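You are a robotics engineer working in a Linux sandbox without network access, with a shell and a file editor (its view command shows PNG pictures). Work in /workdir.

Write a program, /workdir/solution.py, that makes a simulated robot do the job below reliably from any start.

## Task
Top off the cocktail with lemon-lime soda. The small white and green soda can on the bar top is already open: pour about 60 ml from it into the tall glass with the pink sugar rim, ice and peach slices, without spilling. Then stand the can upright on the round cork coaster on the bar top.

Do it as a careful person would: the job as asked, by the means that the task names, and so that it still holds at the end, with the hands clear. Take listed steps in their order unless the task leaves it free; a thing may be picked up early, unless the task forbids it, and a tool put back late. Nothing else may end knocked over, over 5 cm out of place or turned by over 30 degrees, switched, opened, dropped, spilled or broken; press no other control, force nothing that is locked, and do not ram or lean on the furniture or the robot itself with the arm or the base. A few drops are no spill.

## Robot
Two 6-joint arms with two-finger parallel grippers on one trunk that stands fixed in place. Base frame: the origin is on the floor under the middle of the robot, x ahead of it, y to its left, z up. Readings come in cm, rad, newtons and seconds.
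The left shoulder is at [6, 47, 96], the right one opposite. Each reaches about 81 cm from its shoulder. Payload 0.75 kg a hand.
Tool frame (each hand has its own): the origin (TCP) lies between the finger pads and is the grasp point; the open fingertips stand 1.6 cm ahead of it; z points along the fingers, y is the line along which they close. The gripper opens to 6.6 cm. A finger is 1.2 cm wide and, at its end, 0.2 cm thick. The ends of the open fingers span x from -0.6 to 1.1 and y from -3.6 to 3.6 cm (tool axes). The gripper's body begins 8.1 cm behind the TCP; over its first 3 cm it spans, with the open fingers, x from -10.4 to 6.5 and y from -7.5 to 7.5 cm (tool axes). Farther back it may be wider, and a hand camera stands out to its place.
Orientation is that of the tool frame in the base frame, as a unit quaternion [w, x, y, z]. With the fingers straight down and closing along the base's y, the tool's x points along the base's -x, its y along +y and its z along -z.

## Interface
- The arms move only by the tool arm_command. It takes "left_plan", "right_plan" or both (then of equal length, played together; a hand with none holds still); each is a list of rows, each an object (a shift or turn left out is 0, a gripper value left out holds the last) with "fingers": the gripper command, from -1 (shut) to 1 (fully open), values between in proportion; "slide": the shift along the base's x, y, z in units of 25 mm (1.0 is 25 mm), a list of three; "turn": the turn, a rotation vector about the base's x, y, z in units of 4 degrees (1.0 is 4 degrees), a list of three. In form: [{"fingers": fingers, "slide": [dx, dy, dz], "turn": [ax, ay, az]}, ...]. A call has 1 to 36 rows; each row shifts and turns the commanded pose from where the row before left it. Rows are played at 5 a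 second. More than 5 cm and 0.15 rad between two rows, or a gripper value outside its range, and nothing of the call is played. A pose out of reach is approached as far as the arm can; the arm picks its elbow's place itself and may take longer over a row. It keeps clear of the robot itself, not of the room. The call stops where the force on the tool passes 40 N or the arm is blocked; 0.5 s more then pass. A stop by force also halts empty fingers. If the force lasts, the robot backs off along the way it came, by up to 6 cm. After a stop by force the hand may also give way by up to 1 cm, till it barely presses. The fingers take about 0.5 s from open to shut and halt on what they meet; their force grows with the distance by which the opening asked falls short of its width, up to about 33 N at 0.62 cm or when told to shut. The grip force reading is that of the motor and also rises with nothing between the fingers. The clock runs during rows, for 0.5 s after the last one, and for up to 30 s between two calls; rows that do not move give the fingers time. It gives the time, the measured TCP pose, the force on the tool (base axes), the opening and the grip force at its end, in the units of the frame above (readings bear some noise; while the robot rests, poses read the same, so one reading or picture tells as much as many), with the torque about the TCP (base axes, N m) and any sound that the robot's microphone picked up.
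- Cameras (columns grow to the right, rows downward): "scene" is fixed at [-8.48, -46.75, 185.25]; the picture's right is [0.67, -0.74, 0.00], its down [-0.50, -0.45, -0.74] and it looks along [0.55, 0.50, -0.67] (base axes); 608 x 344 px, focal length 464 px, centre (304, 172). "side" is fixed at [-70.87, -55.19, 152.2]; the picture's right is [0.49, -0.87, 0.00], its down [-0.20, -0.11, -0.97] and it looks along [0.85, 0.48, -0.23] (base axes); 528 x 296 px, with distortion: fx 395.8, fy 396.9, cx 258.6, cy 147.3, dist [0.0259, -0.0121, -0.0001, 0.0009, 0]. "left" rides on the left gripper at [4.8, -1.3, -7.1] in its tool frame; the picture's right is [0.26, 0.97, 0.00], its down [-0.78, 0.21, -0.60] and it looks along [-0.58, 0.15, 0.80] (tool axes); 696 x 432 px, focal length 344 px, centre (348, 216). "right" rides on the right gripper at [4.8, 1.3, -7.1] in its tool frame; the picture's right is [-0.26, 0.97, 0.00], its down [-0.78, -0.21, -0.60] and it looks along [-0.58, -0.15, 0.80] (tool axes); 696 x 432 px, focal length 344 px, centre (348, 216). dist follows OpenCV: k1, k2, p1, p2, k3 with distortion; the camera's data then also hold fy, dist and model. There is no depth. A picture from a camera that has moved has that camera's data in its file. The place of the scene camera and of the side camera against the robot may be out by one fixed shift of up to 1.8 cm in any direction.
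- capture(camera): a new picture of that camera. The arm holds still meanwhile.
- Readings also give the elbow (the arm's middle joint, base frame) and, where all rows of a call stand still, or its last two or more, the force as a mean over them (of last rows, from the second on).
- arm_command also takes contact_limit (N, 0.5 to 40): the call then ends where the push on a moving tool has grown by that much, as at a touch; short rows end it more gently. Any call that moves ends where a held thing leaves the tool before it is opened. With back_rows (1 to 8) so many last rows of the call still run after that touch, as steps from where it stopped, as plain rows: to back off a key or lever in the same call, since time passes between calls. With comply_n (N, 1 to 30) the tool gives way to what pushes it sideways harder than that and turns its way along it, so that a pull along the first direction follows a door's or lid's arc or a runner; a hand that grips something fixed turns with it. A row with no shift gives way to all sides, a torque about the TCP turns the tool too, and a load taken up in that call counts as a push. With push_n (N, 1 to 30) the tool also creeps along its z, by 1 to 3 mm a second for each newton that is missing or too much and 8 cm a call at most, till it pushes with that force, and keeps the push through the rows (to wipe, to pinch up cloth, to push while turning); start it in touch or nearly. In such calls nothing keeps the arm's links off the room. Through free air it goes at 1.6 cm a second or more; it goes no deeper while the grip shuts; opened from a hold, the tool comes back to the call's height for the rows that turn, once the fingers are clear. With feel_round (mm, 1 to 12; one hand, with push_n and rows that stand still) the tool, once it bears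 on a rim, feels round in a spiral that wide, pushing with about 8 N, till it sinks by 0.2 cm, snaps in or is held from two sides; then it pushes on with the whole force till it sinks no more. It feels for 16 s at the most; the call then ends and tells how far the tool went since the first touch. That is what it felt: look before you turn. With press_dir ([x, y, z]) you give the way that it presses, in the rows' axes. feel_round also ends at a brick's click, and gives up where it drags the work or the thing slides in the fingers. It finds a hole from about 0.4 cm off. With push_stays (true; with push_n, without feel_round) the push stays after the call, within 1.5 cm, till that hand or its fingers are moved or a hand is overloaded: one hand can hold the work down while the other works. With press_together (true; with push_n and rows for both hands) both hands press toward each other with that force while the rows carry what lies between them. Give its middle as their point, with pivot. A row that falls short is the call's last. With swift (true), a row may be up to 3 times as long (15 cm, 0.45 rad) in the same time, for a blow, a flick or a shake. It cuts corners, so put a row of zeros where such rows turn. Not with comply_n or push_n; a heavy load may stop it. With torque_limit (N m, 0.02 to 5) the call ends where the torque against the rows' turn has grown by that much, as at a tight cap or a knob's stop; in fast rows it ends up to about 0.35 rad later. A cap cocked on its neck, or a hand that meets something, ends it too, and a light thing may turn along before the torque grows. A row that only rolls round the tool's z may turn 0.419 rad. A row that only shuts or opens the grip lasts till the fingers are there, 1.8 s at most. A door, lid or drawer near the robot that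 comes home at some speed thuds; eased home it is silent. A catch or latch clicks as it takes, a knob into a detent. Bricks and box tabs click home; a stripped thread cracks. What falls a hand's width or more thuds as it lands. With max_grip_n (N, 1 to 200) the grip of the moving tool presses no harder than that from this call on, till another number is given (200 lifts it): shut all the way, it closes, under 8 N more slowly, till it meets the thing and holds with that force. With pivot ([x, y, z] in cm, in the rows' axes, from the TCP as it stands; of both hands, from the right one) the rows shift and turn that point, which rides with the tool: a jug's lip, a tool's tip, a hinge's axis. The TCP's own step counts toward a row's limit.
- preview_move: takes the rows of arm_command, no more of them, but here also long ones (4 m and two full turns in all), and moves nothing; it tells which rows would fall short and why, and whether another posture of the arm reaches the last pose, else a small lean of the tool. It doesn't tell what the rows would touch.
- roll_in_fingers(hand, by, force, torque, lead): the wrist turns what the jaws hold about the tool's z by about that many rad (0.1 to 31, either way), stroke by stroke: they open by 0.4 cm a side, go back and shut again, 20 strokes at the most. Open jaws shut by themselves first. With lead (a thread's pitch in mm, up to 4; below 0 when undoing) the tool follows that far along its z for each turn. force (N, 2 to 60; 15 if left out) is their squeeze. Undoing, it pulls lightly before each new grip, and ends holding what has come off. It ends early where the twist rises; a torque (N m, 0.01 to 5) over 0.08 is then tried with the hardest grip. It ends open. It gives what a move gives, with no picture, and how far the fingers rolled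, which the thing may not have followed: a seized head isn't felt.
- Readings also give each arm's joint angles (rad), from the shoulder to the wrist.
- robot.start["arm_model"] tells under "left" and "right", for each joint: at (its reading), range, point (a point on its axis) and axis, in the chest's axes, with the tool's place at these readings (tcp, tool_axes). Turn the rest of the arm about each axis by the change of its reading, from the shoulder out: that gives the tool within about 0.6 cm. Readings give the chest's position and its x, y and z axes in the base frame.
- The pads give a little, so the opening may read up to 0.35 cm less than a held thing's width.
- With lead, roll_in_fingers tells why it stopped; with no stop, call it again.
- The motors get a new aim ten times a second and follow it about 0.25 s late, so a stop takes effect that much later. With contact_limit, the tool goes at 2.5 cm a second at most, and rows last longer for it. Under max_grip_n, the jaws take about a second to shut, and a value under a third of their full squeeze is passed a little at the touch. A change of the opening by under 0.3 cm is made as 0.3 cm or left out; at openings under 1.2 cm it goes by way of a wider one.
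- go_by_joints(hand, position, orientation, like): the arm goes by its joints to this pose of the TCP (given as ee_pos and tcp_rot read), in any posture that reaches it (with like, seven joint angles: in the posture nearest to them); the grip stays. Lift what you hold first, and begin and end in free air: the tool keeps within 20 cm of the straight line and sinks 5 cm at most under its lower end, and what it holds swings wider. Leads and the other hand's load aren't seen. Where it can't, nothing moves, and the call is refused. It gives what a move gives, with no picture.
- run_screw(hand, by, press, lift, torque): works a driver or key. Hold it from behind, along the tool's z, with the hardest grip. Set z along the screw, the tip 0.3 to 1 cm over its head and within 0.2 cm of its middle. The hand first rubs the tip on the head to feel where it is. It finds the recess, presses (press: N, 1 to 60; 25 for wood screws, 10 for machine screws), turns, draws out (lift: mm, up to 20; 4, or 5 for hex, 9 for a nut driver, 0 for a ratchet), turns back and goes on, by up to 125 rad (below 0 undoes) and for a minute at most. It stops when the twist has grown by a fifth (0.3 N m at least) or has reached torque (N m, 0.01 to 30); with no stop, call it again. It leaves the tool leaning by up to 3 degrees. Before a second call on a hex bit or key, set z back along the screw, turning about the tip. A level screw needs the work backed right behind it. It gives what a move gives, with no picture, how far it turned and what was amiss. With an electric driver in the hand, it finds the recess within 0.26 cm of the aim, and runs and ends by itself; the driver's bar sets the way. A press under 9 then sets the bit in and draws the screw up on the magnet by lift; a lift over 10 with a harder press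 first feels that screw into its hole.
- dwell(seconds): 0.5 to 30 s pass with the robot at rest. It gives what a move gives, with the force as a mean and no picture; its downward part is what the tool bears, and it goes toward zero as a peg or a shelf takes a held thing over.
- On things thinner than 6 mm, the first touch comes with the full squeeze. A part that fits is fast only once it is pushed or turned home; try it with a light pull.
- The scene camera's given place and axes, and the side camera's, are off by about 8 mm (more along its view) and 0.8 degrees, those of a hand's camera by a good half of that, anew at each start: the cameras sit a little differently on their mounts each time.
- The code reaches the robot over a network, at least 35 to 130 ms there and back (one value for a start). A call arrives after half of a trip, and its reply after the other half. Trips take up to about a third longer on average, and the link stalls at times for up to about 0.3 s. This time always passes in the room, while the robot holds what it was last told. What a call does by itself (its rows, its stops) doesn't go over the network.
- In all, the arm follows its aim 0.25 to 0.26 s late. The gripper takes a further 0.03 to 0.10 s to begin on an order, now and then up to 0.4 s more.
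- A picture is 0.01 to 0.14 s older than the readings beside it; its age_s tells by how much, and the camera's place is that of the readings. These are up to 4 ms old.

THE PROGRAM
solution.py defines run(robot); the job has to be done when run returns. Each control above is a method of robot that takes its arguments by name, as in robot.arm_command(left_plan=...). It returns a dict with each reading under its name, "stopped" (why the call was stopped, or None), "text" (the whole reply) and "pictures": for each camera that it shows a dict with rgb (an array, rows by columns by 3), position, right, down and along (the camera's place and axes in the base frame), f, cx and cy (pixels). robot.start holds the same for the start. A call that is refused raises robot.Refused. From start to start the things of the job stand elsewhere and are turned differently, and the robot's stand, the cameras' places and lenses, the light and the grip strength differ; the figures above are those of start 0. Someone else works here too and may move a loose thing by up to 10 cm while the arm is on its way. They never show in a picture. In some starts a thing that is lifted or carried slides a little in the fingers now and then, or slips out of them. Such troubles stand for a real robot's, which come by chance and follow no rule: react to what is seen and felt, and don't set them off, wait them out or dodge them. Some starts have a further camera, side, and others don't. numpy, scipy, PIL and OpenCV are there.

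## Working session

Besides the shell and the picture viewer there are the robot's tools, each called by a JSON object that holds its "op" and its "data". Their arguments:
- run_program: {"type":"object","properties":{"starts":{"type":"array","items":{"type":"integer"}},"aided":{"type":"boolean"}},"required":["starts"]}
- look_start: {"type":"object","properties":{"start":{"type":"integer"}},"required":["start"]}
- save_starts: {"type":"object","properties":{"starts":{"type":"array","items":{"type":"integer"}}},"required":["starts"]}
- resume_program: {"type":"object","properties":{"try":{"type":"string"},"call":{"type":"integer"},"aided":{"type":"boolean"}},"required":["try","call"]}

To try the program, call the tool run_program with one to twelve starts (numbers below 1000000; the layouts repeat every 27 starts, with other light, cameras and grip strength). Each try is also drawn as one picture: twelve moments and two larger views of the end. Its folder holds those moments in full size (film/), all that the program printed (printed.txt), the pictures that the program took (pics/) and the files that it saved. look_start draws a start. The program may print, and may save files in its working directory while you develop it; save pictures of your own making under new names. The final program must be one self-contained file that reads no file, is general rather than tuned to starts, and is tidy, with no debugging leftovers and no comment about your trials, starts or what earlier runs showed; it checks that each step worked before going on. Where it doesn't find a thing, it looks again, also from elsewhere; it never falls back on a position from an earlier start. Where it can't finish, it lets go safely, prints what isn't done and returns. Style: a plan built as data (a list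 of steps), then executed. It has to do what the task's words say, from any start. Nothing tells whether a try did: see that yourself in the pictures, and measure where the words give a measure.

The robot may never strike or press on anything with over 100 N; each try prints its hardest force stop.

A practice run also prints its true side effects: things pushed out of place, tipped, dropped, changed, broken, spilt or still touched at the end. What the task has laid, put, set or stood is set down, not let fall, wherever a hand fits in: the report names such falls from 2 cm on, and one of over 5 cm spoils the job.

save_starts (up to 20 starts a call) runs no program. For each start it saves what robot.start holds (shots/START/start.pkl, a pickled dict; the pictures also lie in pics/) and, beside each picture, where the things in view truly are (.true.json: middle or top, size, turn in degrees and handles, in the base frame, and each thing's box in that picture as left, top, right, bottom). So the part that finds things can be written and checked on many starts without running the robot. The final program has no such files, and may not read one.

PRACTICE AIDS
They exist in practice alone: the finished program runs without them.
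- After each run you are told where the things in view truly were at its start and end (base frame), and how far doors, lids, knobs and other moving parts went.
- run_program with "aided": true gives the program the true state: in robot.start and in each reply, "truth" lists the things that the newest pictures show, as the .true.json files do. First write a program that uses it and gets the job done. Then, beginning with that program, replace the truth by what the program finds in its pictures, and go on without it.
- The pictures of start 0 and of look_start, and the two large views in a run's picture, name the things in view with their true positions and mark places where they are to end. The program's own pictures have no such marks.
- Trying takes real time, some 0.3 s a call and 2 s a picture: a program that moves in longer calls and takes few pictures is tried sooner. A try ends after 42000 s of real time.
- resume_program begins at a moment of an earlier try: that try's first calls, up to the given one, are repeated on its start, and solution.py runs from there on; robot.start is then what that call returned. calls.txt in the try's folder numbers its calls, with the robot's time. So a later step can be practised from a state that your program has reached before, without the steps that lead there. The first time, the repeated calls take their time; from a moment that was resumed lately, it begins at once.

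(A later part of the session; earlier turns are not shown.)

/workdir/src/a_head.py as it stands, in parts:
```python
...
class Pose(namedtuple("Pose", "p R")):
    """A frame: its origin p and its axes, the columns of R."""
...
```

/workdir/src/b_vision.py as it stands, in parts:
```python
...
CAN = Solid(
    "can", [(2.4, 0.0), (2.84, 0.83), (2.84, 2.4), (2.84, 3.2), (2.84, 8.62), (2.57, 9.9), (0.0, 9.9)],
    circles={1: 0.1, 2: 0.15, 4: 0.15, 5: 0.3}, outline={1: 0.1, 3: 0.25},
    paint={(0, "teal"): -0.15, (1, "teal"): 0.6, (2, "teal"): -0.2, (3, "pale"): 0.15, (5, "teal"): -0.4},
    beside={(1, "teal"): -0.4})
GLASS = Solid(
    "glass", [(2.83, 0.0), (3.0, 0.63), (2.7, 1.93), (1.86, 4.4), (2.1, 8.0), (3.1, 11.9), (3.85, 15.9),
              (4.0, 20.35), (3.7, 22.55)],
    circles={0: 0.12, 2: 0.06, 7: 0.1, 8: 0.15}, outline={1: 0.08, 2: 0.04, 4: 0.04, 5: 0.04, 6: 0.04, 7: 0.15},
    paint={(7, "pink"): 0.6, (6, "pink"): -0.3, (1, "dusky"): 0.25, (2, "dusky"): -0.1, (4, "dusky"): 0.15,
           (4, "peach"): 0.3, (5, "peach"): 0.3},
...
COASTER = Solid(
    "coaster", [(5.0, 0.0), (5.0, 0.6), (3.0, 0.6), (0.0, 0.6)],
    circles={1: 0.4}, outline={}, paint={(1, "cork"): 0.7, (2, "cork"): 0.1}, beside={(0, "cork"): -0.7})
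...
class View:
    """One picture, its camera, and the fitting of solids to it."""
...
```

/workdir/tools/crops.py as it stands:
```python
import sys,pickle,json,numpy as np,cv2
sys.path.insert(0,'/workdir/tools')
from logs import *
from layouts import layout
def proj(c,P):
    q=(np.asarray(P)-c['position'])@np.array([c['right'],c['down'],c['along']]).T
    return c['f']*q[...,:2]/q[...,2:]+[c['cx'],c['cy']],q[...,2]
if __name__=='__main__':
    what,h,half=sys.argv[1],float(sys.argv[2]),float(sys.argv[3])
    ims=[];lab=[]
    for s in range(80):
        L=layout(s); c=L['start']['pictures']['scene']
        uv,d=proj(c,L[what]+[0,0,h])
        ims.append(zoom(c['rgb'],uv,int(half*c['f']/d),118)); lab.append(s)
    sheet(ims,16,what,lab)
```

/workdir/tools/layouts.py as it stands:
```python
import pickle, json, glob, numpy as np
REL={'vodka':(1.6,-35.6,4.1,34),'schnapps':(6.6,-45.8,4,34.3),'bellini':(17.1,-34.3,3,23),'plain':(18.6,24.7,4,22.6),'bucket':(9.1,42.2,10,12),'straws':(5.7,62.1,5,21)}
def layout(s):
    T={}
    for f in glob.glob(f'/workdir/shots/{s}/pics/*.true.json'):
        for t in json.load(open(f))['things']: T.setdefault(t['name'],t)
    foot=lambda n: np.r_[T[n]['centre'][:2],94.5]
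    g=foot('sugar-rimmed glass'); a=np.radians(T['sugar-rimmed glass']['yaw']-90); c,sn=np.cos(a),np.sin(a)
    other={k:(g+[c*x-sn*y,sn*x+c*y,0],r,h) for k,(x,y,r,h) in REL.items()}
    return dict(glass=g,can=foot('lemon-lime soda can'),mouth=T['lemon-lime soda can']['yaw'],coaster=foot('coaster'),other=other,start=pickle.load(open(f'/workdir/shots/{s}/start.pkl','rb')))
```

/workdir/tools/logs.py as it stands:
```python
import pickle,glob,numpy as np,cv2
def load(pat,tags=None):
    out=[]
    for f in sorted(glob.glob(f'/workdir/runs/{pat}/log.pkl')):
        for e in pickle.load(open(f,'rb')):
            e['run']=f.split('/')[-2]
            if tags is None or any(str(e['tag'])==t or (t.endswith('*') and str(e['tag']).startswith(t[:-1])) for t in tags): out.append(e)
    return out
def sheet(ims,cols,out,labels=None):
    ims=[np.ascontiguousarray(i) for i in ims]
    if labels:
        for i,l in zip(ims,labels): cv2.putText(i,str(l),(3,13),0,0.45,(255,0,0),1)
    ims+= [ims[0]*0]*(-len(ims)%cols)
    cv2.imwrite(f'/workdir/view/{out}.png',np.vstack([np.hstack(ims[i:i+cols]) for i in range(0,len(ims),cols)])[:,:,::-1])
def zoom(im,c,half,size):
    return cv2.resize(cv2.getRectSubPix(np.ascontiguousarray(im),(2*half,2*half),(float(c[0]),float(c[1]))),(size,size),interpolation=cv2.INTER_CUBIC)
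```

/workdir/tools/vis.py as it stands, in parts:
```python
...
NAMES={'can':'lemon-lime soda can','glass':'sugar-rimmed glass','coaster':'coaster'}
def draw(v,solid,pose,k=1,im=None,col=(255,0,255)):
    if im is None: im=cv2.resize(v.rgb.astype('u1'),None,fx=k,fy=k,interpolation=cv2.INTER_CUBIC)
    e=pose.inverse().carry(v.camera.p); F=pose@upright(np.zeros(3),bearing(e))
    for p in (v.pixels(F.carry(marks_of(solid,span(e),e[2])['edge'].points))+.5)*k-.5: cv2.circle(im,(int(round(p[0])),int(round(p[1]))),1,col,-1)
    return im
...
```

{"op": "run_program", "data": {"starts": [7,8,3,4], "aided": true}}

```text
start 7: the program ran to its end; ended at 251 s after 139 calls; force stops 0; side effects: none; picture: runs/021_start7/film.png
truly, at the start (base frame, cm): lemon-lime soda can middle [43.1, -13.2, 99.4], turned -158.0 degrees; sugar-rimmed glass middle [62.4, -21.6, 105.8], turned 45.0 degrees; coaster middle [62.4, 1.1, 94.8], turned -131.0 degrees; pour spout middle [38.3, -47.9, 124.6], turned 69.0 degrees; peach vodka bottle middle [38.3, -47.9, 108.8], turned 69.0 degrees; pour spout middle [34.6, -58.7, 125.2], turned 69.0 degrees; peach schnapps bottle middle [34.6, -58.7, 109.1], turned 69.0 degrees; twist-off cap middle [50.2, -58.0, 117.1], turned 75.0 degrees; peach bellini bottle middle [50.2, -58.0, 105.8], turned 75.0 degrees; peach bowl middle [24.7, -70.0, 97.3], turned 45.0 degrees; peach slice middle [26.3, -71.6, 95.8], turned 45.0 degrees; nectarine middle [44.9, -68.9, 97.4], turned 65.0 degrees; ice cube middle [62.8, -20.2, 116.6], turned 52.0 degrees
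truly, at the end (base frame, cm): lemon-lime soda can middle [43.1, -12.5, 99.4], turned 111.0 degrees; sugar-rimmed glass middle [62.4, -21.6, 105.8], turned 45.0 degrees; coaster middle [62.4, 1.1, 94.8], turned -131.0 degrees; pour spout middle [38.3, -47.9, 124.6], turned 69.0 degrees; peach vodka bottle middle [38.3, -47.9, 108.8], turned 69.0 degrees; ring pull middle [43.4, -13.3, 104.2], turned to -0.0 degrees (shut 0.0, open 85.0); pour spout middle [34.6, -58.7, 125.2], turned 69.0 degrees; peach schnapps bottle middle [34.6, -58.7, 109.1], turned 69.0 degrees; twist-off cap middle [50.2, -58.0, 117.1], turned 75.0 degrees; ice cube middle [62.8, -20.2, 116.6], turned 52.0 degrees; peach bellini bottle middle [50.2, -58.0, 105.8], turned 75.0 degrees
truly, parts that move: ring pull turns from 0 (shut) to 85 (open) degrees: -0 at the start, -0 to -0 on the way, -0 at the end; scored flap turns from 0 (shut) to 80 (open) degrees: 80 at the start, 80 to 80 on the way, 80 at the end
Setback: the can does not show beside the glass.
Setback: the can does not show beside the glass.
Setback: the can does not show beside the glass.
Setback: the can does not show beside the glass.
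Setback: the can does not show beside the glass.
Setback: the can does not show beside the glass.
About 0 ml of soda are in the glass.
Not done: pour 60 ml into the glass; stand the can on the coaster; clear the hands.
calls 139 clock 251.1

start 8: the program ran to its end; ended at 232 s after 113 calls; force stops 0; side effects: none; picture: runs/021_start8/film.png
truly, at the start (base frame, cm): lemon-lime soda can middle [53.7, -0.6, 99.4], turned -144.0 degrees; sugar-rimmed glass middle [64.0, 20.0, 105.8], turned 135.0 degrees; coaster middle [50.5, 15.8, 94.8], turned 150.0 degrees; ice cube middle [36.1, 51.9, 99.5], turned 139.0 degrees; ice cube middle [40.2, 49.6, 100.1], turned 93.0 degrees; ice cube middle [34.6, 56.0, 99.3], turned 148.0 degrees; ice cube middle [38.0, 54.6, 99.4], turned -90.0 degrees; ice cube middle [40.8, 53.1, 99.3], turned 151.0 degrees; ice cube middle [40.0, 57.6, 100.6], turned -159.0 degrees; ice cube middle [44.2, 52.6, 101.2], turned 129.0 degrees; ice cube middle [43.0, 50.5, 99.2], turned 153.0 degrees; ice cube middle [37.4, 58.0, 98.9], turned -166.0 degrees; paper straw middle [24.1, 64.8, 105.3], turned -87.0 degrees; ice bucket middle [40.6, 56.2, 100.5], turned 135.0 degrees; paper straw middle [22.9, 65.1, 105.3], turned -120.0 degrees; ice cube middle [36.2, 60.7, 99.1], turned 107.0 degrees
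truly, at the end (base frame, cm): lemon-lime soda can middle [54.4, 0.4, 99.4], turned -90.0 degrees; sugar-rimmed glass middle [64.0, 20.0, 105.8], turned 135.0 degrees; coaster middle [50.5, 15.8, 94.8], turned 150.0 degrees; ice bucket middle [40.6, 56.2, 100.5], turned 135.0 degrees; paper straw middle [24.1, 64.8, 105.3], turned -87.0 degrees; paper straw middle [22.9, 65.1, 105.3], turned -120.0 degrees; paper straw middle [21.7, 66.0, 105.3], turned -149.0 degrees; ice cube middle [62.6, 20.4, 116.6], turned 142.0 degrees; ring pull middle [54.4, 1.2, 104.2], turned to -0.0 degrees (shut 0.0, open 85.0); ice cube middle [65.6, 19.4, 113.9], turned 133.0 degrees
truly, parts that move: ring pull turns from 0 (shut) to 85 (open) degrees: -0 at the start, -0 to -0 on the way, -0 at the end
Setback: the can does not show beside the glass.
Setback: the can does not show beside the glass.
Setback: the can does not show beside the glass.
Setback: the can does not show beside the glass.
Setback: the can does not show beside the glass.
Setback: the can does not show beside the glass.
About 0 ml of soda are in the glass.
Not done: pour 60 ml into the glass; stand the can on the coaster; clear the hands.
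calls 113 clock 232.1

start 3: the program ran to its end; ended at 249 s after 144 calls; force stops 0; side effects: none; picture: runs/021_start3/film.png
truly, at the start (base frame, cm): lemon-lime soda can middle [33.4, -6.0, 99.4], turned -24.0 degrees; sugar-rimmed glass middle [54.4, 13.8, 105.8], turned 90.0 degrees; coaster middle [41.6, 26.3, 94.8], turned 66.0 degrees; pour spout middle [61.0, -32.0, 125.2], turned 114.0 degrees; peach slice middle [59.8, -47.0, 95.8], turned -90.0 degrees; peach schnapps bottle middle [61.0, -32.0, 109.1], turned 114.0 degrees; ice cube middle [63.5, 51.0, 101.2], turned 84.0 degrees; pour spout middle [56.0, -21.8, 124.6], turned 114.0 degrees; peach bowl middle [62.0, -47.0, 97.3], turned 90.0 degrees; peach vodka bottle middle [56.0, -21.8, 108.8], turned 114.0 degrees; ice bucket middle [63.5, 56.0, 100.5], turned 90.0 degrees; ice cube middle [64.0, 57.4, 100.6], turned 156.0 degrees; peach slice middle [64.2, -47.0, 95.8], turned 90.0 degrees; ice cube middle [53.7, 15.1, 116.6], turned 97.0 degrees; paper straw middle [57.8, 73.8, 105.3], turned -132.0 degrees; ice cube middle [67.2, 50.6, 101.5], turned 123.0 degrees
truly, at the end (base frame, cm): lemon-lime soda can middle [33.4, -4.6, 99.4], turned -115.0 degrees; sugar-rimmed glass middle [54.4, 13.8, 105.8], turned 90.0 degrees; coaster middle [41.6, 26.3, 94.8], turned 66.0 degrees; ring pull middle [33.7, -3.8, 104.2], turned to -0.0 degrees (shut 0.0, open 85.0); pour spout middle [56.0, -21.8, 124.6], turned 114.0 degrees; ice cube middle [53.7, 15.1, 116.6], turned 97.0 degrees; peach vodka bottle middle [56.0, -21.8, 108.8], turned 114.0 degrees; ice cube middle [55.4, 15.3, 113.9], turned 84.0 degrees; pour spout middle [61.0, -32.0, 125.2], turned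 114.0 degrees; peach schnapps bottle middle [61.0, -32.0, 109.1], turned 114.0 degrees
truly, parts that move: ring pull turns from 0 (shut) to 85 (open) degrees: -0 at the start, -0 to -0 on the way, -0 at the end
Setback: the can does not show beside the glass.
Setback: the can does not show beside the glass.
Setback: the can does not show beside the glass.
Setback: the can does not show beside the glass.
Setback: the can does not show beside the glass.
Setback: the can does not show beside the glass.
About 0 ml of soda are in the glass.
Not done: pour 60 ml into the glass; stand the can on the coaster; clear the hands.
calls 144 clock 248.8

start 4: the program ran to its end; ended at 283 s after 169 calls; force stops 0; side effects: soda was dropped, not set down; picture: runs/021_start4/film.png
truly, at the start (base frame, cm): lemon-lime soda can middle [36.8, -28.8, 99.4], turned -70.0 degrees; sugar-rimmed glass middle [54.4, -26.2, 105.8], turned 90.0 degrees; coaster middle [42.2, -5.1, 94.8], turned -150.0 degrees; ring pull middle [36.5, -28.0, 104.2], turned to -0.0 degrees (shut 0.0, open 85.0); paper straw middle [57.3, 37.1, 105.3], turned 154.0 degrees; paper straw middle [57.0, 36.3, 105.3], turned 166.0 degrees; pour spout middle [56.0, -61.8, 124.6], turned 114.0 degrees; paper straw middle [57.8, 37.9, 105.3], turned 143.0 degrees; paper straw middle [57.2, 34.9, 105.3], turned -165.0 degrees; ice cube middle [55.1, -27.6, 113.9], turned 88.0 degrees; peach vodka bottle middle [56.0, -61.8, 108.8], turned 114.0 degrees; ice cube middle [53.7, -24.9, 116.6], turned 97.0 degrees; paper straw middle [59.8, 38.9, 105.3], turned 96.0 degrees; paper straw middle [57.8, 33.8, 105.3], turned -132.0 degrees; pint glass middle [60.1, 35.9, 102.0], turned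 90.0 degrees; paper straw middle [61.8, 33.4, 105.3], turned -46.0 degrees
truly, at the end (base frame, cm): lemon-lime soda can middle [40.0, -32.3, 99.4], turned 81.0 degrees; sugar-rimmed glass middle [54.4, -26.2, 105.8], turned 90.0 degrees; coaster middle [42.2, -5.1, 94.8], turned -150.0 degrees; ring pull middle [39.8, -33.2, 104.2], turned to -0.0 degrees (shut 0.0, open 85.0); ice cube middle [53.7, -24.9, 116.6], turned 97.0 degrees; ice cube middle [55.1, -27.6, 113.9], turned 88.0 degrees; paper straw middle [57.2, 34.9, 105.3], turned -165.0 degrees; paper straw middle [57.0, 36.3, 105.3], turned 166.0 degrees; paper straw middle [57.8, 33.8, 105.3], turned -132.0 degrees; paper straw middle [57.3, 37.1, 105.3], turned 154.0 degrees; paper straw middle [58.5, 38.5, 105.3], turned 130.0 degrees; paper straw middle [59.8, 38.9, 105.3], turned 96.0 degrees; paper straw middle [61.8, 33.4, 105.3], turned -46.0 degrees; pint glass middle [60.1, 35.9, 102.0], turned 90.0 degrees; paper straw middle [62.5, 34.0, 105.3], turned -35.0 degrees; ice cube middle [60.4, 16.7, 99.4], turned -135.0 degrees
truly, parts that move: ring pull turns from 0 (shut) to 85 (open) degrees: -0 at the start, -0 to -0 on the way, -0 at the end
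Setback: the can slipped out of the fingers.
Setback: the can does not show beside the glass.
Setback: the can does not show beside the glass.
Setback: the can does not show beside the glass.
Setback: the can does not show beside the glass.
Setback: the can does not show beside the glass.
About 0 ml of soda are in the glass.
Not done: pour 60 ml into the glass; stand the can on the coaster; clear the hands.
calls 169 clock 283.3
```

```bash
cd /workdir && sed -n 1,75p runs/021_start7/dev.txt; cat tools/vis.py
```

```text
0 > find_things
1    scene glass 1.11 moved [ 13.41 -13.06   0.  ] lean 0 err [ 1.01  0.54 -0.02] tilt 0
1    scene can 0.83 moved [-5.92 -4.42  0.  ] lean 0 err [0.98 0.78 0.05] tilt 0
1    scene coaster 0.93 moved [13.28 10.34  0.  ] lean 0 err [0.88 1.24 0.  ] tilt 0
1 > look_over
4    scene glass 1.12 moved [ 0.01 -0.    0.  ] lean 0 err [ 1.02  0.54 -0.02] tilt 0
4    scene can 0.84 moved [-0.09  0.04  0.  ] lean 0 err [0.89 0.82 0.05] tilt 0
4    scene coaster 0.92 moved [0.   0.01 0.  ] lean 0 err [0.88 1.25 0.  ] tilt 0
4    left glass 1.24 moved [-0.1  -0.33  0.84] lean 2 err [0.56 0.02 0.81] tilt 0
4    left coaster 0.95 moved [-0.27 -1.1   1.05] lean 2 err [0.6  0.15 1.05] tilt 0
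4    left can 0.89 moved [ 0.53 -2.2  -1.63] lean 2 err [ 1.4  -1.58 -1.59] tilt 0
5 > look_over
8    scene glass 1.15 moved [0.03 0.07 0.  ] lean 0 err [ 1.05  0.61 -0.02] tilt 0
8    scene can 0.87 moved [-0.62  1.86  0.  ] lean 0 err [0.9  0.81 0.05] tilt 0
8    scene coaster 0.92 moved [0.17 0.75 0.  ] lean 0 err [0.88 1.23 0.  ] tilt 0
8    right glass 1.13 moved [-2.   -0.53 -1.06] lean 2 err [-0.67 -0.01 -1.08] tilt 0
8    right coaster 0.86 moved [-1.46 -0.04 -3.  ] lean 4 err [-0.58  1.17 -3.  ] tilt 0
8    right can 1.04 moved [-3.26 -1.7   0.  ] lean 2 err [-2.19 -0.9   0.05] tilt 0
9 > take_can
9 > read_lid
12    scene glass 1.11 moved [-0.05 -0.06  0.  ] lean 0 err [ 1.    0.55 -0.02] tilt 0
12    scene can 0.86 moved [1.25 1.16 0.  ] lean 0 err [0.9  0.79 0.05] tilt 0
12    right can 1.24 moved [-0.49 -1.42  1.07] lean 3 err [-1.37 -1.12  0.06] tilt 0
12    mouth -153 lead 0.23 -158.0
12 > turn_can -110.4
12 > grasp 62.6 48.0
15    mount [ 0.97 -0.22 -0.65] 0.67
15    right can 1.33 moved [1.54 1.15 0.39] lean 2 err [ 0.11 -0.05  0.45] tilt 0
18    right can 1.32 moved [ 0.19 -0.12 -0.07] lean 2 err [ 0.25 -0.26  0.38] tilt 0
21    right can 1.29 moved [0.01 0.02 0.04] lean 2 err [ 0.25 -0.26  0.42] tilt 0
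24    grip -1 5.36 [ 0.08 -0.05 -0.06]
34    touch sank 2.8 lag 0.17 -> 1.02 [6.3, 13.5, 15.9]
34 > let_go
35    grip 1 6.56 [-0.18  0.22  0.24]
37 > read_lid
40    scene glass 1.12 moved [ 0.01 -0.    0.  ] lean 0 err [ 1.01  0.55 -0.02] tilt 0
40    scene can 0.87 moved [-0.12  1.16  0.  ] lean 0 err [0.88 0.89 0.05] tilt 0
40    right can 1.13 moved [-1.07 -0.24 -0.55] lean 2 err [-0.76 -0.22 -0.14] tilt 0
40    mouth 117 lead 0.15 114.0
40 > grasp 23.7 30.0
43    mount [ 0.01 -0.01  0.08] 0.76
43    right can 1.25 moved [ 1.55 -1.35 -0.37] lean 2 err [ 0.79 -1.51 -0.51] tilt 0
46    right can 1.40 moved [0.61 0.06 0.6 ] lean 1 err [ 1.17 -1.52  0.1 ] tilt 0
49    right can 1.37 moved [0.1  0.08 0.13] lean 1 err [ 1.23 -1.43  0.23] tilt 0
52    grip -1 5.28 [-0.05  0.03 -0.1 ]
53 > pour
53 > line_up
54    scene glass 1.11 moved [-0.01  0.02  0.  ] lean 0 err [ 1.    0.57 -0.02] tilt 0
54 > approach_glass 7.0
58    scene glass 1.10 moved [0.01 0.06 0.  ] lean 0 err [ 1.01  0.63 -0.02] tilt 0
58    left glass 1.21 moved [-1.08 -1.07  0.47] lean 2 err [-0.52 -0.97  1.28] tilt 0
58 > approach_glass 1.0
62    scene glass 1.09 moved [0.01 0.01 0.  ] lean 0 err [ 1.02  0.65 -0.02] tilt 0
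62    left glass 1.23 moved [-0.17  0.2   0.15] lean 2 err [-0.33 -0.95  1.42] tilt 0
63    left glass 1.27 moved [ 0.26 -0.15 -0.1 ] lean 2 err [-0.32 -0.95  1.33] tilt 0
64    left glass 1.25 moved [-0.01  0.    0.02] lean 2 err [-0.34 -0.93  1.35] tilt 0
64    left can 0.22 moved [5.01 5.48 1.98] lean 0 err [3.57 5.41 2.4 ] tilt 2
64    WATCH tilt 0 seen inf true err [ 0.93 -1.09  0.4 ] -> [ 0.93 -1.09  0.4 ] lag [-0.22  0.07  0.13]
64   FAILED line_up the can does not show beside the glass
64   FAILED pour the can does not show beside the glass
64 > recover
65 > pour
65 > line_up
66    scene glass 1.08 moved [-0.  0.  0.] lean 0 err [ 1.02  0.65 -0.02] tilt 0
66 > approach_glass 7.0
70    scene glass 1.09 moved [ 0.   -0.02  0.  ] lean 0 err [ 1.02  0.63 -0.02] tilt 0
70    left glass 1.24 moved [ 0.24 -0.15 -0.08] lean 2 err [-0.42 -0.92  1.35] tilt 0
70 > approach_glass 1.0
74    scene glass 1.09 moved [-0.02 -0.04  0.  ] lean 0 err [ 1.    0.59 -0.02] tilt 0
74    left glass 1.26 moved [-0.17 -0.25  0.19] lean 2 err [-0.63 -1.18  1.53] tilt 0
75    left glass 1.26 moved [-0.12  0.06  0.06] lean 2 err [-0.47 -1.29  1.59] tilt 0
76    left glass 1.24 moved [ 0.06 -0.01 -0.05] lean 2 err [-0.41 -1.3   1.55] tilt 0
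76    left can 0.29 moved [5.96 5.01 4.86] lean 14 err [4.   3.78 5.64] tilt 4
76    WATCH tilt 0 seen inf true err [ 0.72 -1.31  0.21] -> [ 0.72 -1.31  0.21] lag [-0.13  0.23  0.02]
76   FAILED line_up the can does not show beside the glass
import sys,time; sys.path.insert(0,'/workdir/tools')
from crops import *
exec(open('/workdir/src/a_head.py').read()); exec(open('/workdir/src/b_vision.py').read())
np.set_printoptions(precision=2,suppress=True,linewidth=200)
NAMES={'can':'lemon-lime soda can','glass':'sugar-rimmed glass','coaster':'coaster'}
def draw(v,solid,pose,k=1,im=None,col=(255,0,255)):
    if im is None: im=cv2.resize(v.rgb.astype('u1'),None,fx=k,fy=k,interpolation=cv2.INTER_CUBIC)
    e=pose.inverse().carry(v.camera.p); F=pose@upright(np.zeros(3),bearing(e))
    for p in (v.pixels(F.carry(marks_of(solid,span(e),e[2])['edge'].points))+.5)*k-.5: cv2.circle(im,(int(round(p[0])),int(round(p[1]))),1,col,-1)
    return im
def readpose(e,h):
    r=e['read']; w,x,y,z=r[h+'_tcp_rot']; return Pose(np.array(r[h+'_ee_pos']),Rotation.from_quat([x,y,z,w]).as_matrix())
def foot(e,n):
    t=e['truth'].get(NAMES[n]); return None if t is None else np.r_[t['centre'][:2],t['foot_top_z'][0]]
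```

```bash
cd /workdir && cat tools/crops.py; for r in 8 3 4; do grep -n -m3 WATCH runs/021_start$r/dev.txt; done; cat > tools/show.py <<'EOF'
from vis import *
ims=[];lab=[]
for a in sys.argv[1:]:
  run,ns=a.split(':'); ns=[int(n) for n in ns.split(',')]
  for e in load(run):
    if e['n'] in ns:
        v=View(e['pic']); im=v.rgb.astype('u1'); s=''
        for f in e['fits']:
            v.camera=Pose(*f[-1]); im=draw(v,{'can':CAN,'glass':GLASS,'coaster':COASTER}[f[0]],Pose(*f[1]),1,im); s+=' %s %.2f'%(f[0],f[2])
        ims.append(im[::-1,::-1] if e['cam']!='scene' else cv2.resize(im,(696,432))); lab.append('%s %d'%(run,e['n'])+s)
sheet(ims,2,'a',lab)
EOF
```

```text
import sys,pickle,json,numpy as np,cv2
sys.path.insert(0,'/workdir/tools')
from logs import *
from layouts import layout
def proj(c,P):
    q=(np.asarray(P)-c['position'])@np.array([c['right'],c['down'],c['along']]).T
    return c['f']*q[...,:2]/q[...,2:]+[c['cx'],c['cy']],q[...,2]
if __name__=='__main__':
    what,h,half=sys.argv[1],float(sys.argv[2]),float(sys.argv[3])
    ims=[];lab=[]
    for s in range(80):
        L=layout(s); c=L['start']['pictures']['scene']
        uv,d=proj(c,L[what]+[0,0,h])
        ims.append(zoom(c['rgb'],uv,int(half*c['f']/d),118)); lab.append(s)
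    sheet(ims,16,what,lab)
43:36    WATCH tilt 0 seen inf true err [ 1.26  0.72 -0.23] -> [ 1.26  0.72 -0.23] lag [-0.09 -0.02 -0.35]
59:48    WATCH tilt 0 seen inf true err [ 1.21  0.75 -0.33] -> [ 1.21  0.75 -0.33] lag [-0.05  0.06 -0.25]
75:60    WATCH tilt 0 seen inf true err [ 1.2   0.72 -0.25] -> [ 1.2   0.72 -0.25] lag [-0.11 -0.02 -0.23]
58:68    WATCH tilt 0 seen inf true err [1.26 0.27 0.59] -> [1.26 0.27 0.59] lag [-0.11 -0.07 -0.17]
74:80    WATCH tilt 0 seen inf true err [1.29 0.21 0.6 ] -> [1.29 0.21 0.6 ] lag [-0.15  0.08 -0.08]
90:92    WATCH tilt 0 seen inf true err [1.28 0.23 0.63] -> [1.28 0.23 0.63] lag [-0.14  0.05 -0.11]
99:109    WATCH tilt 0 seen inf true err [-4.    1.76 -3.04] -> [-4.    1.76 -3.04] lag [-0.07 -0.07  0.36]
115:121    WATCH tilt 0 seen inf true err [-4.11  1.65 -3.05] -> [-4.11  1.65 -3.05] lag [-0.09 -0.05  0.27]
131:134    WATCH tilt 0 seen inf true err [-4.07  1.67 -3.06] -> [-4.07  1.67 -3.06] lag [-0.14  0.02  0.08]
```

```bash
cd /workdir/tools && python show.py 021_start7:64 021_start8:36 021_start3:68 021_start4:109; cd ..; sed -n 20,100p runs/021_start4/dev.txt
```

```text
10 > read_lid
13    scene glass 0.90 moved [-0.02  0.02  0.  ] lean 0 err [ 2.68  1.05 -0.02] tilt 0
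13    scene can 0.50 moved [-1.88 -1.93  0.  ] lean 0 err [2.02 0.88 0.05] tilt 0
13    right can 1.01 moved [-1.22 -0.7  -1.36] lean 2 err [0.91 0.95 0.87] tilt 0
13    mouth -78 lead 0.31 -70.0
13 > turn_can 163.1
13 > grasp -38.8 48.0
16    mount [-0.27  0.28 -0.14] 0.82
16    right can 1.18 moved [-1.13  0.4  -0.96] lean 5 err [-0.2   1.08 -0.1 ] tilt 0
19    right can 1.24 moved [-0.14 -0.18  0.17] lean 4 err [-0.43  1.01  0.07] tilt 0
21    right can 1.25 moved [ 0.04 -0.    0.01] lean 4 err [-0.42  1.01  0.08] tilt 0
24    grip -1 5.46 [0.03 0.   0.03]
29    touch sank 0.8 lag 0.76 -> 1.52 [1.7, -0.6, 17.7]
29 > let_go
30    grip 1 6.61 [-0.15  0.06  0.58]
32 > read_lid
35    scene glass 0.83 moved [-0.07  0.01  0.  ] lean 0 err [ 2.62  1.06 -0.02] tilt 0
35    scene can 0.33 moved [-7.12 -1.79  0.  ] lean 0 err [-2.82 -0.03  0.05] tilt 0
35    right can 1.09 moved [ 1.4   0.88 -0.79] lean 1 err [ 1.77  1.05 -0.7 ] tilt 0
35    mouth 18 lead 0.10 20.0
35 > turn_can 68.8
35 > grasp -31.6 48.0
38    mount [0.01 0.02 0.04] 0.88
38    right can 1.01 moved [-1.83  0.15  0.57] lean 3 err [-0.24  1.02 -0.13] tilt 0
41    right can 1.27 moved [-0.1   0.09  0.27] lean 4 err [-0.48  1.08  0.14] tilt 0
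44    right can 1.29 moved [0.01 0.03 0.04] lean 4 err [-0.45  1.1   0.18] tilt 0
47    grip -1 5.4 [-0.02 -0.19  0.  ]
55    touch sank 2.0 lag 0.27 -> 1.23 [2.5, 1.7, 14.9]
55 > let_go
56    grip 1 6.61 [-0.25 -0.04  0.6 ]
58 > read_lid
61    scene glass 0.93 moved [ 0.29 -0.01  0.  ] lean 0 err [ 2.91  1.05 -0.02] tilt 0
61    scene can 0.33 moved [-7.79 -1.28  0.  ] lean 0 err [-3.09 -0.26  0.05] tilt 0
61    right can 1.14 moved [0.89 0.02 0.62] lean 2 err [0.88 0.53 0.8 ] tilt 0
61    mouth 87 lead 0.33 91.0
61 > grasp 4.3 30.0
64    mount [-0.02  0.01  0.01] 0.87
64    right can 1.28 moved [-1.88  1.12 -0.35] lean 4 err [-0.9   1.41  0.44] tilt 0
67    right can 1.27 moved [-0.19 -0.2  -0.45] lean 4 err [-1.09  1.23 -0.  ] tilt 0
70    right can 1.27 moved [ 0.05 -0.1   0.06] lean 4 err [-1.05  1.17  0.06] tilt 0
73    grip -1 5.35 [-0.03  0.07 -0.05]
74 > pour
74 > line_up
75    scene glass 1.14 moved [-0.2  -0.02  0.  ] lean 0 err [ 2.71  1.02 -0.02] tilt 0
75 > approach_glass 7.0
76   CALL stopped in row 10 (right hand): the held thing left the tool; the commanded pose is now the measured one ['heard: thud', 'stopped in row 10 (right hand): the held thing left the tool; the commanded pose is now the measured one']
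76   FAILED approach_glass the can slipped out of the fingers
76   FAILED line_up the can slipped out of the fingers
76   FAILED pour the can slipped out of the fingers
76 > recover
76 > let_go
77    grip 1 6.58 [-0.04  0.01  0.01]
79 > take_can
79 > read_lid
82    scene glass 0.92 moved [0.15 0.03 0.  ] lean 0 err [ 2.85  1.06 -0.02] tilt 0
82    scene can 0.32 moved [9.99 3.02 0.  ] lean 0 err [10.19  9.74  0.05] tilt 0
82    right can 0.98 moved [ 6.01 -6.79  0.67] lean 2 err [0.4  0.3  0.74] tilt 0
85    scene glass 1.10 moved [-0.16 -0.01  0.  ] lean 0 err [ 2.69  1.05 -0.02] tilt 0
85    scene can 0.42 moved [11.28  6.97  0.  ] lean 0 err [17.49  6.9   0.05] tilt 0
85    right can 1.12 moved [ 0.64 -0.15  0.62] lean 2 err [0.99 0.14 0.68] tilt 0
85    mouth 87 lead 0.17 89.0
85 > grasp 2.9 30.0
88    mount [-0.03  0.01 -0.02] 0.85
88    right can 1.31 moved [-1.9   1.48  0.03] lean 4 err [-0.8   1.39  0.7 ] tilt 0
91    right can 1.36 moved [-0.35 -0.01 -0.64] lean 4 err [-1.12  1.35  0.06] tilt 0
94    right can 1.34 moved [-0.02 -0.1   0.01] lean 4 err [-1.12  1.24  0.06] tilt 0
97    grip -1 5.32 [0.09 0.02 0.04]
98 > pour
98 > line_up
99    scene glass 1.13 moved [ 0.08 -0.01  0.  ] lean 0 err [ 2.77  1.04 -0.02] tilt 0
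99 > approach_glass 7.0
103    scene glass 1.05 moved [-0.08  0.01  0.  ] lean 0 err [ 2.68  1.05 -0.02] tilt 0
103    left glass 1.32 moved [-0.67  0.33 -0.47] lean 3 err [-0.27  0.24  1.59] tilt 0
103 > approach_glass 1.0
107    scene glass 1.09 moved [0.13 0.02 0.  ] lean 0 err [ 2.82  1.06 -0.02] tilt 0
107    left glass 1.30 moved [ 0.22 -0.35 -0.17] lean 3 err [-0.23  0.17  1.43] tilt 0
108    left glass 1.30 moved [-0.03  0.04 -0.02] lean 3 err [-0.17  0.14  1.41] tilt 0
109    left glass 1.31 moved [-0.21  0.18  0.15] lean 3 err [-0.33  0.29  1.56] tilt 0
109    left can 0.23 moved [5.61 5.66 5.98] lean 5 err [10.19  4.46 11.23] tilt 4
109    WATCH tilt 0 seen inf true err [-4.    1.76 -3.04] -> [-4.    1.76 -3.04] lag [-0.07 -0.07  0.36]
109   FAILED line_up the can does not show beside the glass
```

View /workdir/view/a.png

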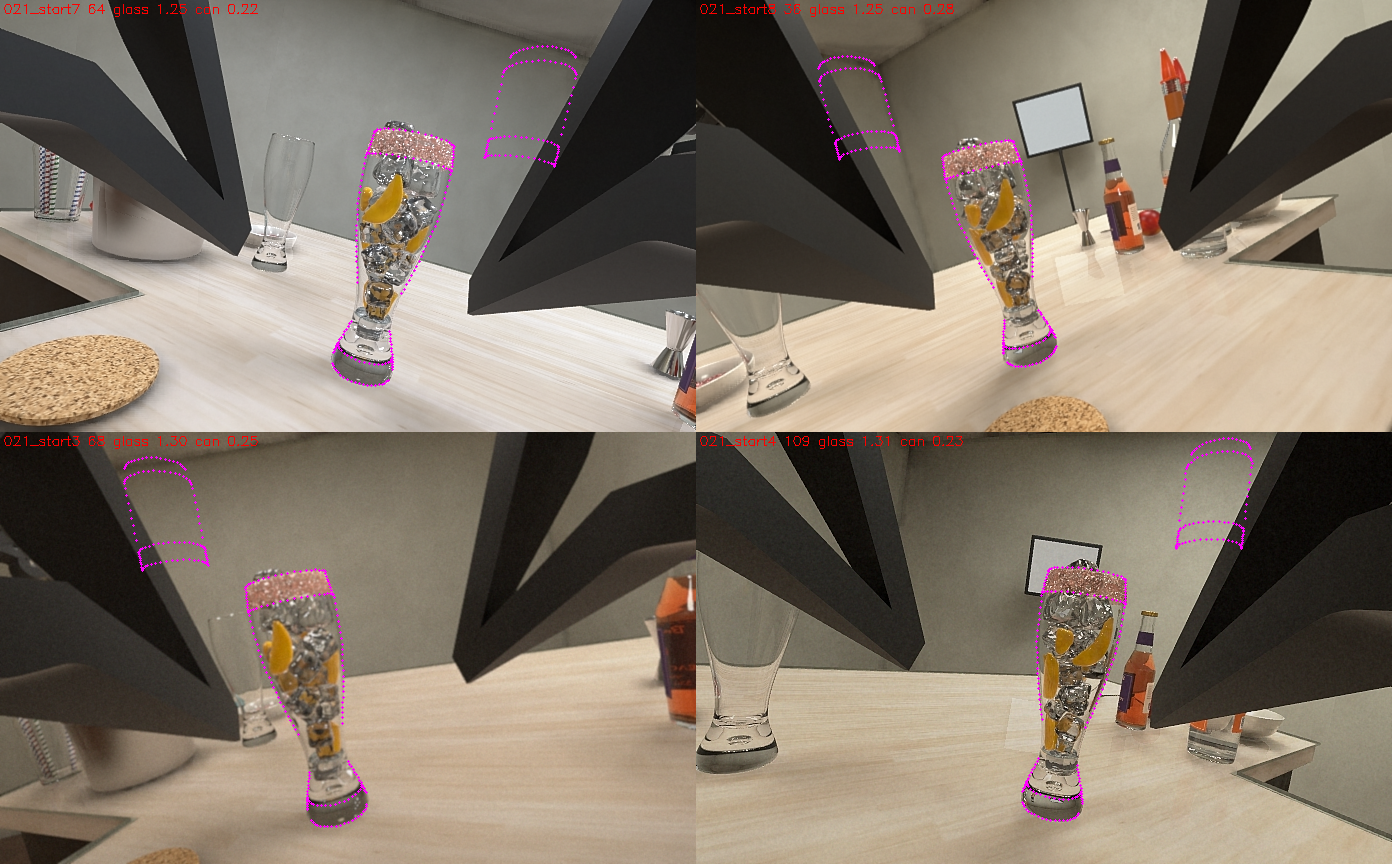

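```bash
cd /workdir && tail -22 runs/021_start4/dev.txt; grep -n "CALL" runs/021_start*/dev.txt | head; ls runs/021_start4 runs/021_start4/film; sed -n 72,80p runs/021_start4/calls.txt | cut -c1-200; cd tools; python - <<'EOF'
from vis import *
for e in load('021_start4'):
    t=e['truth'].get(NAMES['can'])
    if t and e['n'] in (70,75,82,94,99,103,107,109,121,134): print(e['n'],e['cam'],t['centre'],t['tilt'],t['yaw'],e['read']['right_ee_pos'],e['read']['right_grip_width'],e['read']['right_grasp_force'])
EOF
```

```text
146 > recover
147 > pour
147 > line_up
148    scene glass 1.10 moved [-0.03 -0.01  0.  ] lean 0 err [ 2.78  1.05 -0.02] tilt 0
148 > approach_glass 7.0
152    scene glass 1.04 moved [-0.09 -0.01  0.  ] lean 0 err [ 2.69  1.04 -0.02] tilt 0
152    left glass 1.29 moved [-0.    0.15  0.04] lean 3 err [-0.26  0.17  1.44] tilt 0
152 > approach_glass 1.0
156    scene glass 1.08 moved [0.11 0.02 0.  ] lean 0 err [ 2.8   1.06 -0.02] tilt 0
156    left glass 1.30 moved [-0.21  0.09  0.03] lean 3 err [-0.24  0.23  1.46] tilt 0
157    left glass 1.31 moved [ 0.1  -0.09 -0.04] lean 3 err [-0.23  0.2   1.43] tilt 0
158    left glass 1.28 moved [ 0.09 -0.11 -0.06] lean 3 err [-0.18  0.13  1.37] tilt 0
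158    left can 0.23 moved [5.54 5.71 5.21] lean 2 err [10.04  4.31 10.42] tilt 4
158    WATCH tilt 0 seen inf true err [-4.14  1.72 -3.  ] -> [-4.14  1.72 -3.  ] lag [-0.06  0.07  0.22]
158   FAILED line_up the can does not show beside the glass
158   FAILED pour the can does not show beside the glass
158 > recover
159 > put_back
165    touch sank 1.2 lag 0.57 -> 1.49 [0.0, -0.7, 14.1]
165 > let_go
166    grip 1 6.55 [-0.06 -0.14  0.56]
168 > clear_hands
runs/021_start4/dev.txt:65:76   CALL stopped in row 10 (right hand): the held thing left the tool; the commanded pose is now the measured one ['heard: thud', 'stopped in row 10 (right hand): the held thing left the tool; the commanded pose is now the measured one']
runs/021_start4:
calls.txt
dev.txt
film
film.png
log.pkl
pics
printed.txt
solution.py

runs/021_start4/film:
00_0s.png
01_18s.png
02_34s.png
03_67s.png
04_92s.png
05_112s.png
06_138s.png
07_161s.png
08_184s.png
09_217s.png
10_246s.png
11_283s.png
72 120.4 s arm_command
73 122.2 s arm_command
74 124.7 s arm_command
75 124.8 s capture
76 128.4 s arm_command
77 130.4 s arm_command
78 133.2 s arm_command
79 135.1 s arm_command
80 138.4 s arm_command
70 right [36.1, -26.4, 99.4] 0 91.0 [31.45, -25.54, 99.64] 6.61 0.0
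75 scene [35.8, -26.6, 104.7] 1 91.0 [35.26, -25.36, 105.3] 5.35 32.4
82 scene [40.6, -32.1, 99.4] 0 89.0 [27.24, -30.94, 113.85] 6.58 0.1
94 right [40.6, -32.1, 99.4] 0 89.0 [35.94, -31.05, 99.74] 6.58 0.0
99 scene [40.1, -32.3, 102.6] 1 89.0 [39.76, -31.02, 105.51] 5.32 32.8
103 scene [38.3, -38.8, 122.2] 4 80.0 [38.47, -38.03, 125.62] 5.32 32.8
107 scene [38.4, -39.0, 116.5] 4 80.0 [38.49, -38.09, 119.84] 5.32 32.9
109 left [38.4, -39.0, 116.5] 4 80.0 [38.49, -38.09, 119.84] 5.32 32.9
121 left [38.3, -39.1, 116.4] 4 82.0 [38.49, -38.12, 119.78] 5.29 30.8
134 left [38.3, -39.0, 116.2] 3 83.0 [38.43, -38.03, 119.62] 5.29 30.9
```

View /workdir/runs/021_start4/film.png

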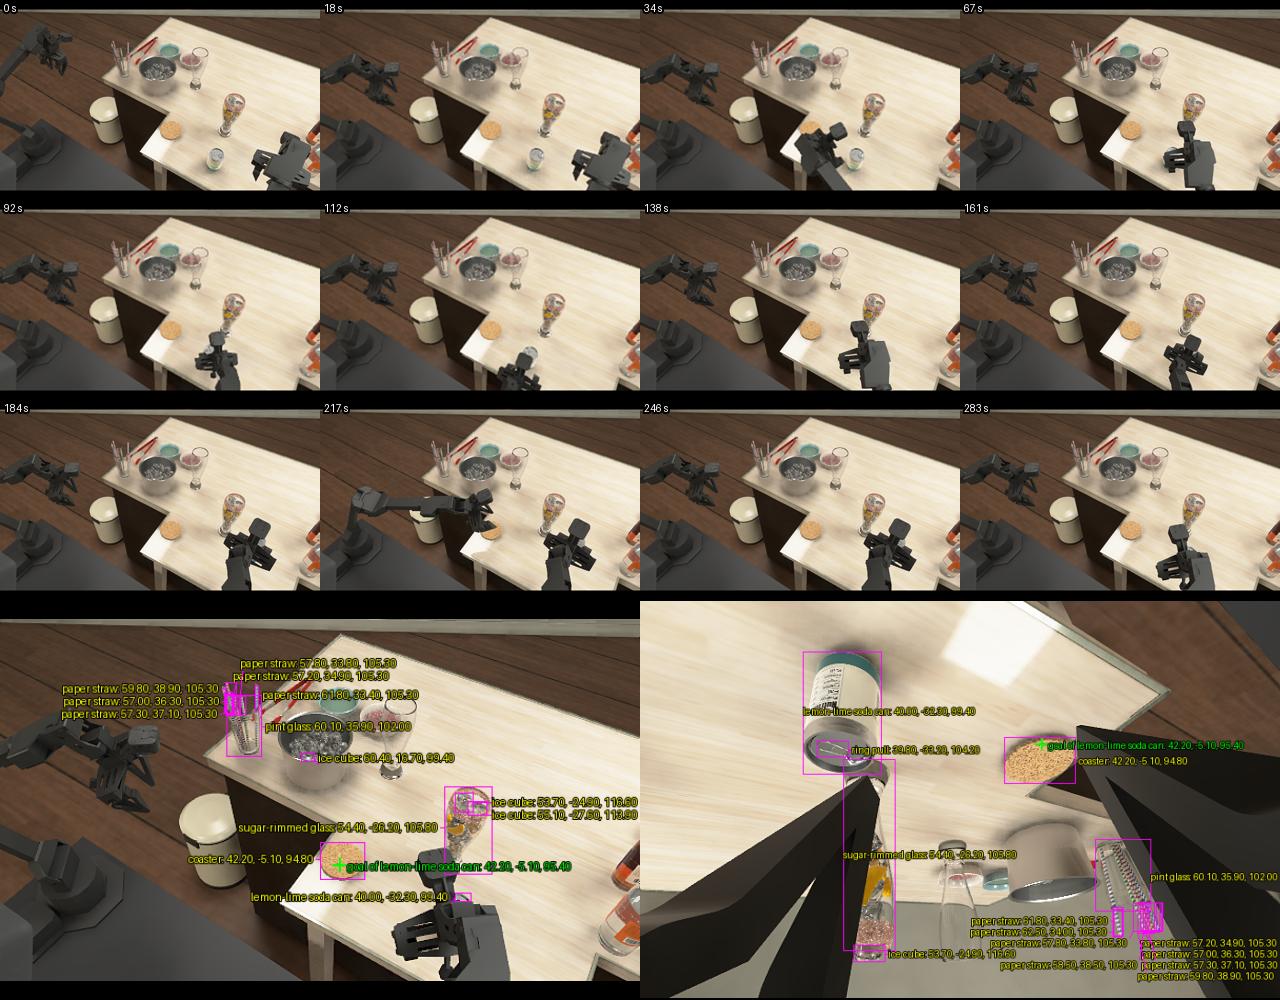

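```bash
cd /workdir && cat runs/013_start4/printed.txt | tail -30 | cut -c1-220; cd tools; python - <<'EOF'
from vis import *
import glob,os
for r in sorted(glob.glob('/workdir/runs/*/log.pkl')):
    run=r.split('/')[-2]
    try: L=load(run)
    except Exception as x: print(run,'x'); continue
    o=[(e.get('n'),e['tag']) for e in L if e['cam']!='scene' and e['cam']!='side' and 4.8<e['read'][e['cam']+'_grip_width']<6]
    if o: print(run,len(o),o[:8])
EOF
```

```text
the can is not where it was
the can is not where it was
Traceback (most recent call last):
  File "solution.py", line 897, in run
    j,G=stage(robot); A=j.hand; last=0
        ~~~~~^^^^^^^
  File "solution.py", line 881, in stage
    j.choose_heading(); j.travel(A,j.pouring_pose(0)); A.settle()
                        ~~~~~~~~^^^^^^^^^^^^^^^^^^^^^
  File "solution.py", line 630, in travel
    arm.follow(path)
    ~~~~~~~~~~^^^^^^
  File "solution.py", line 524, in follow
    self.command(rows)
    ~~~~~~~~~~~~^^^^^^
  File "solution.py", line 500, in command
    raise Failed("the can slipped out of the fingers")
<run_path>.Failed: the can slipped out of the fingersTraceback (most recent call last):
  File "<stdin>", line 7, in <module>
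KeyError: 'read'
```

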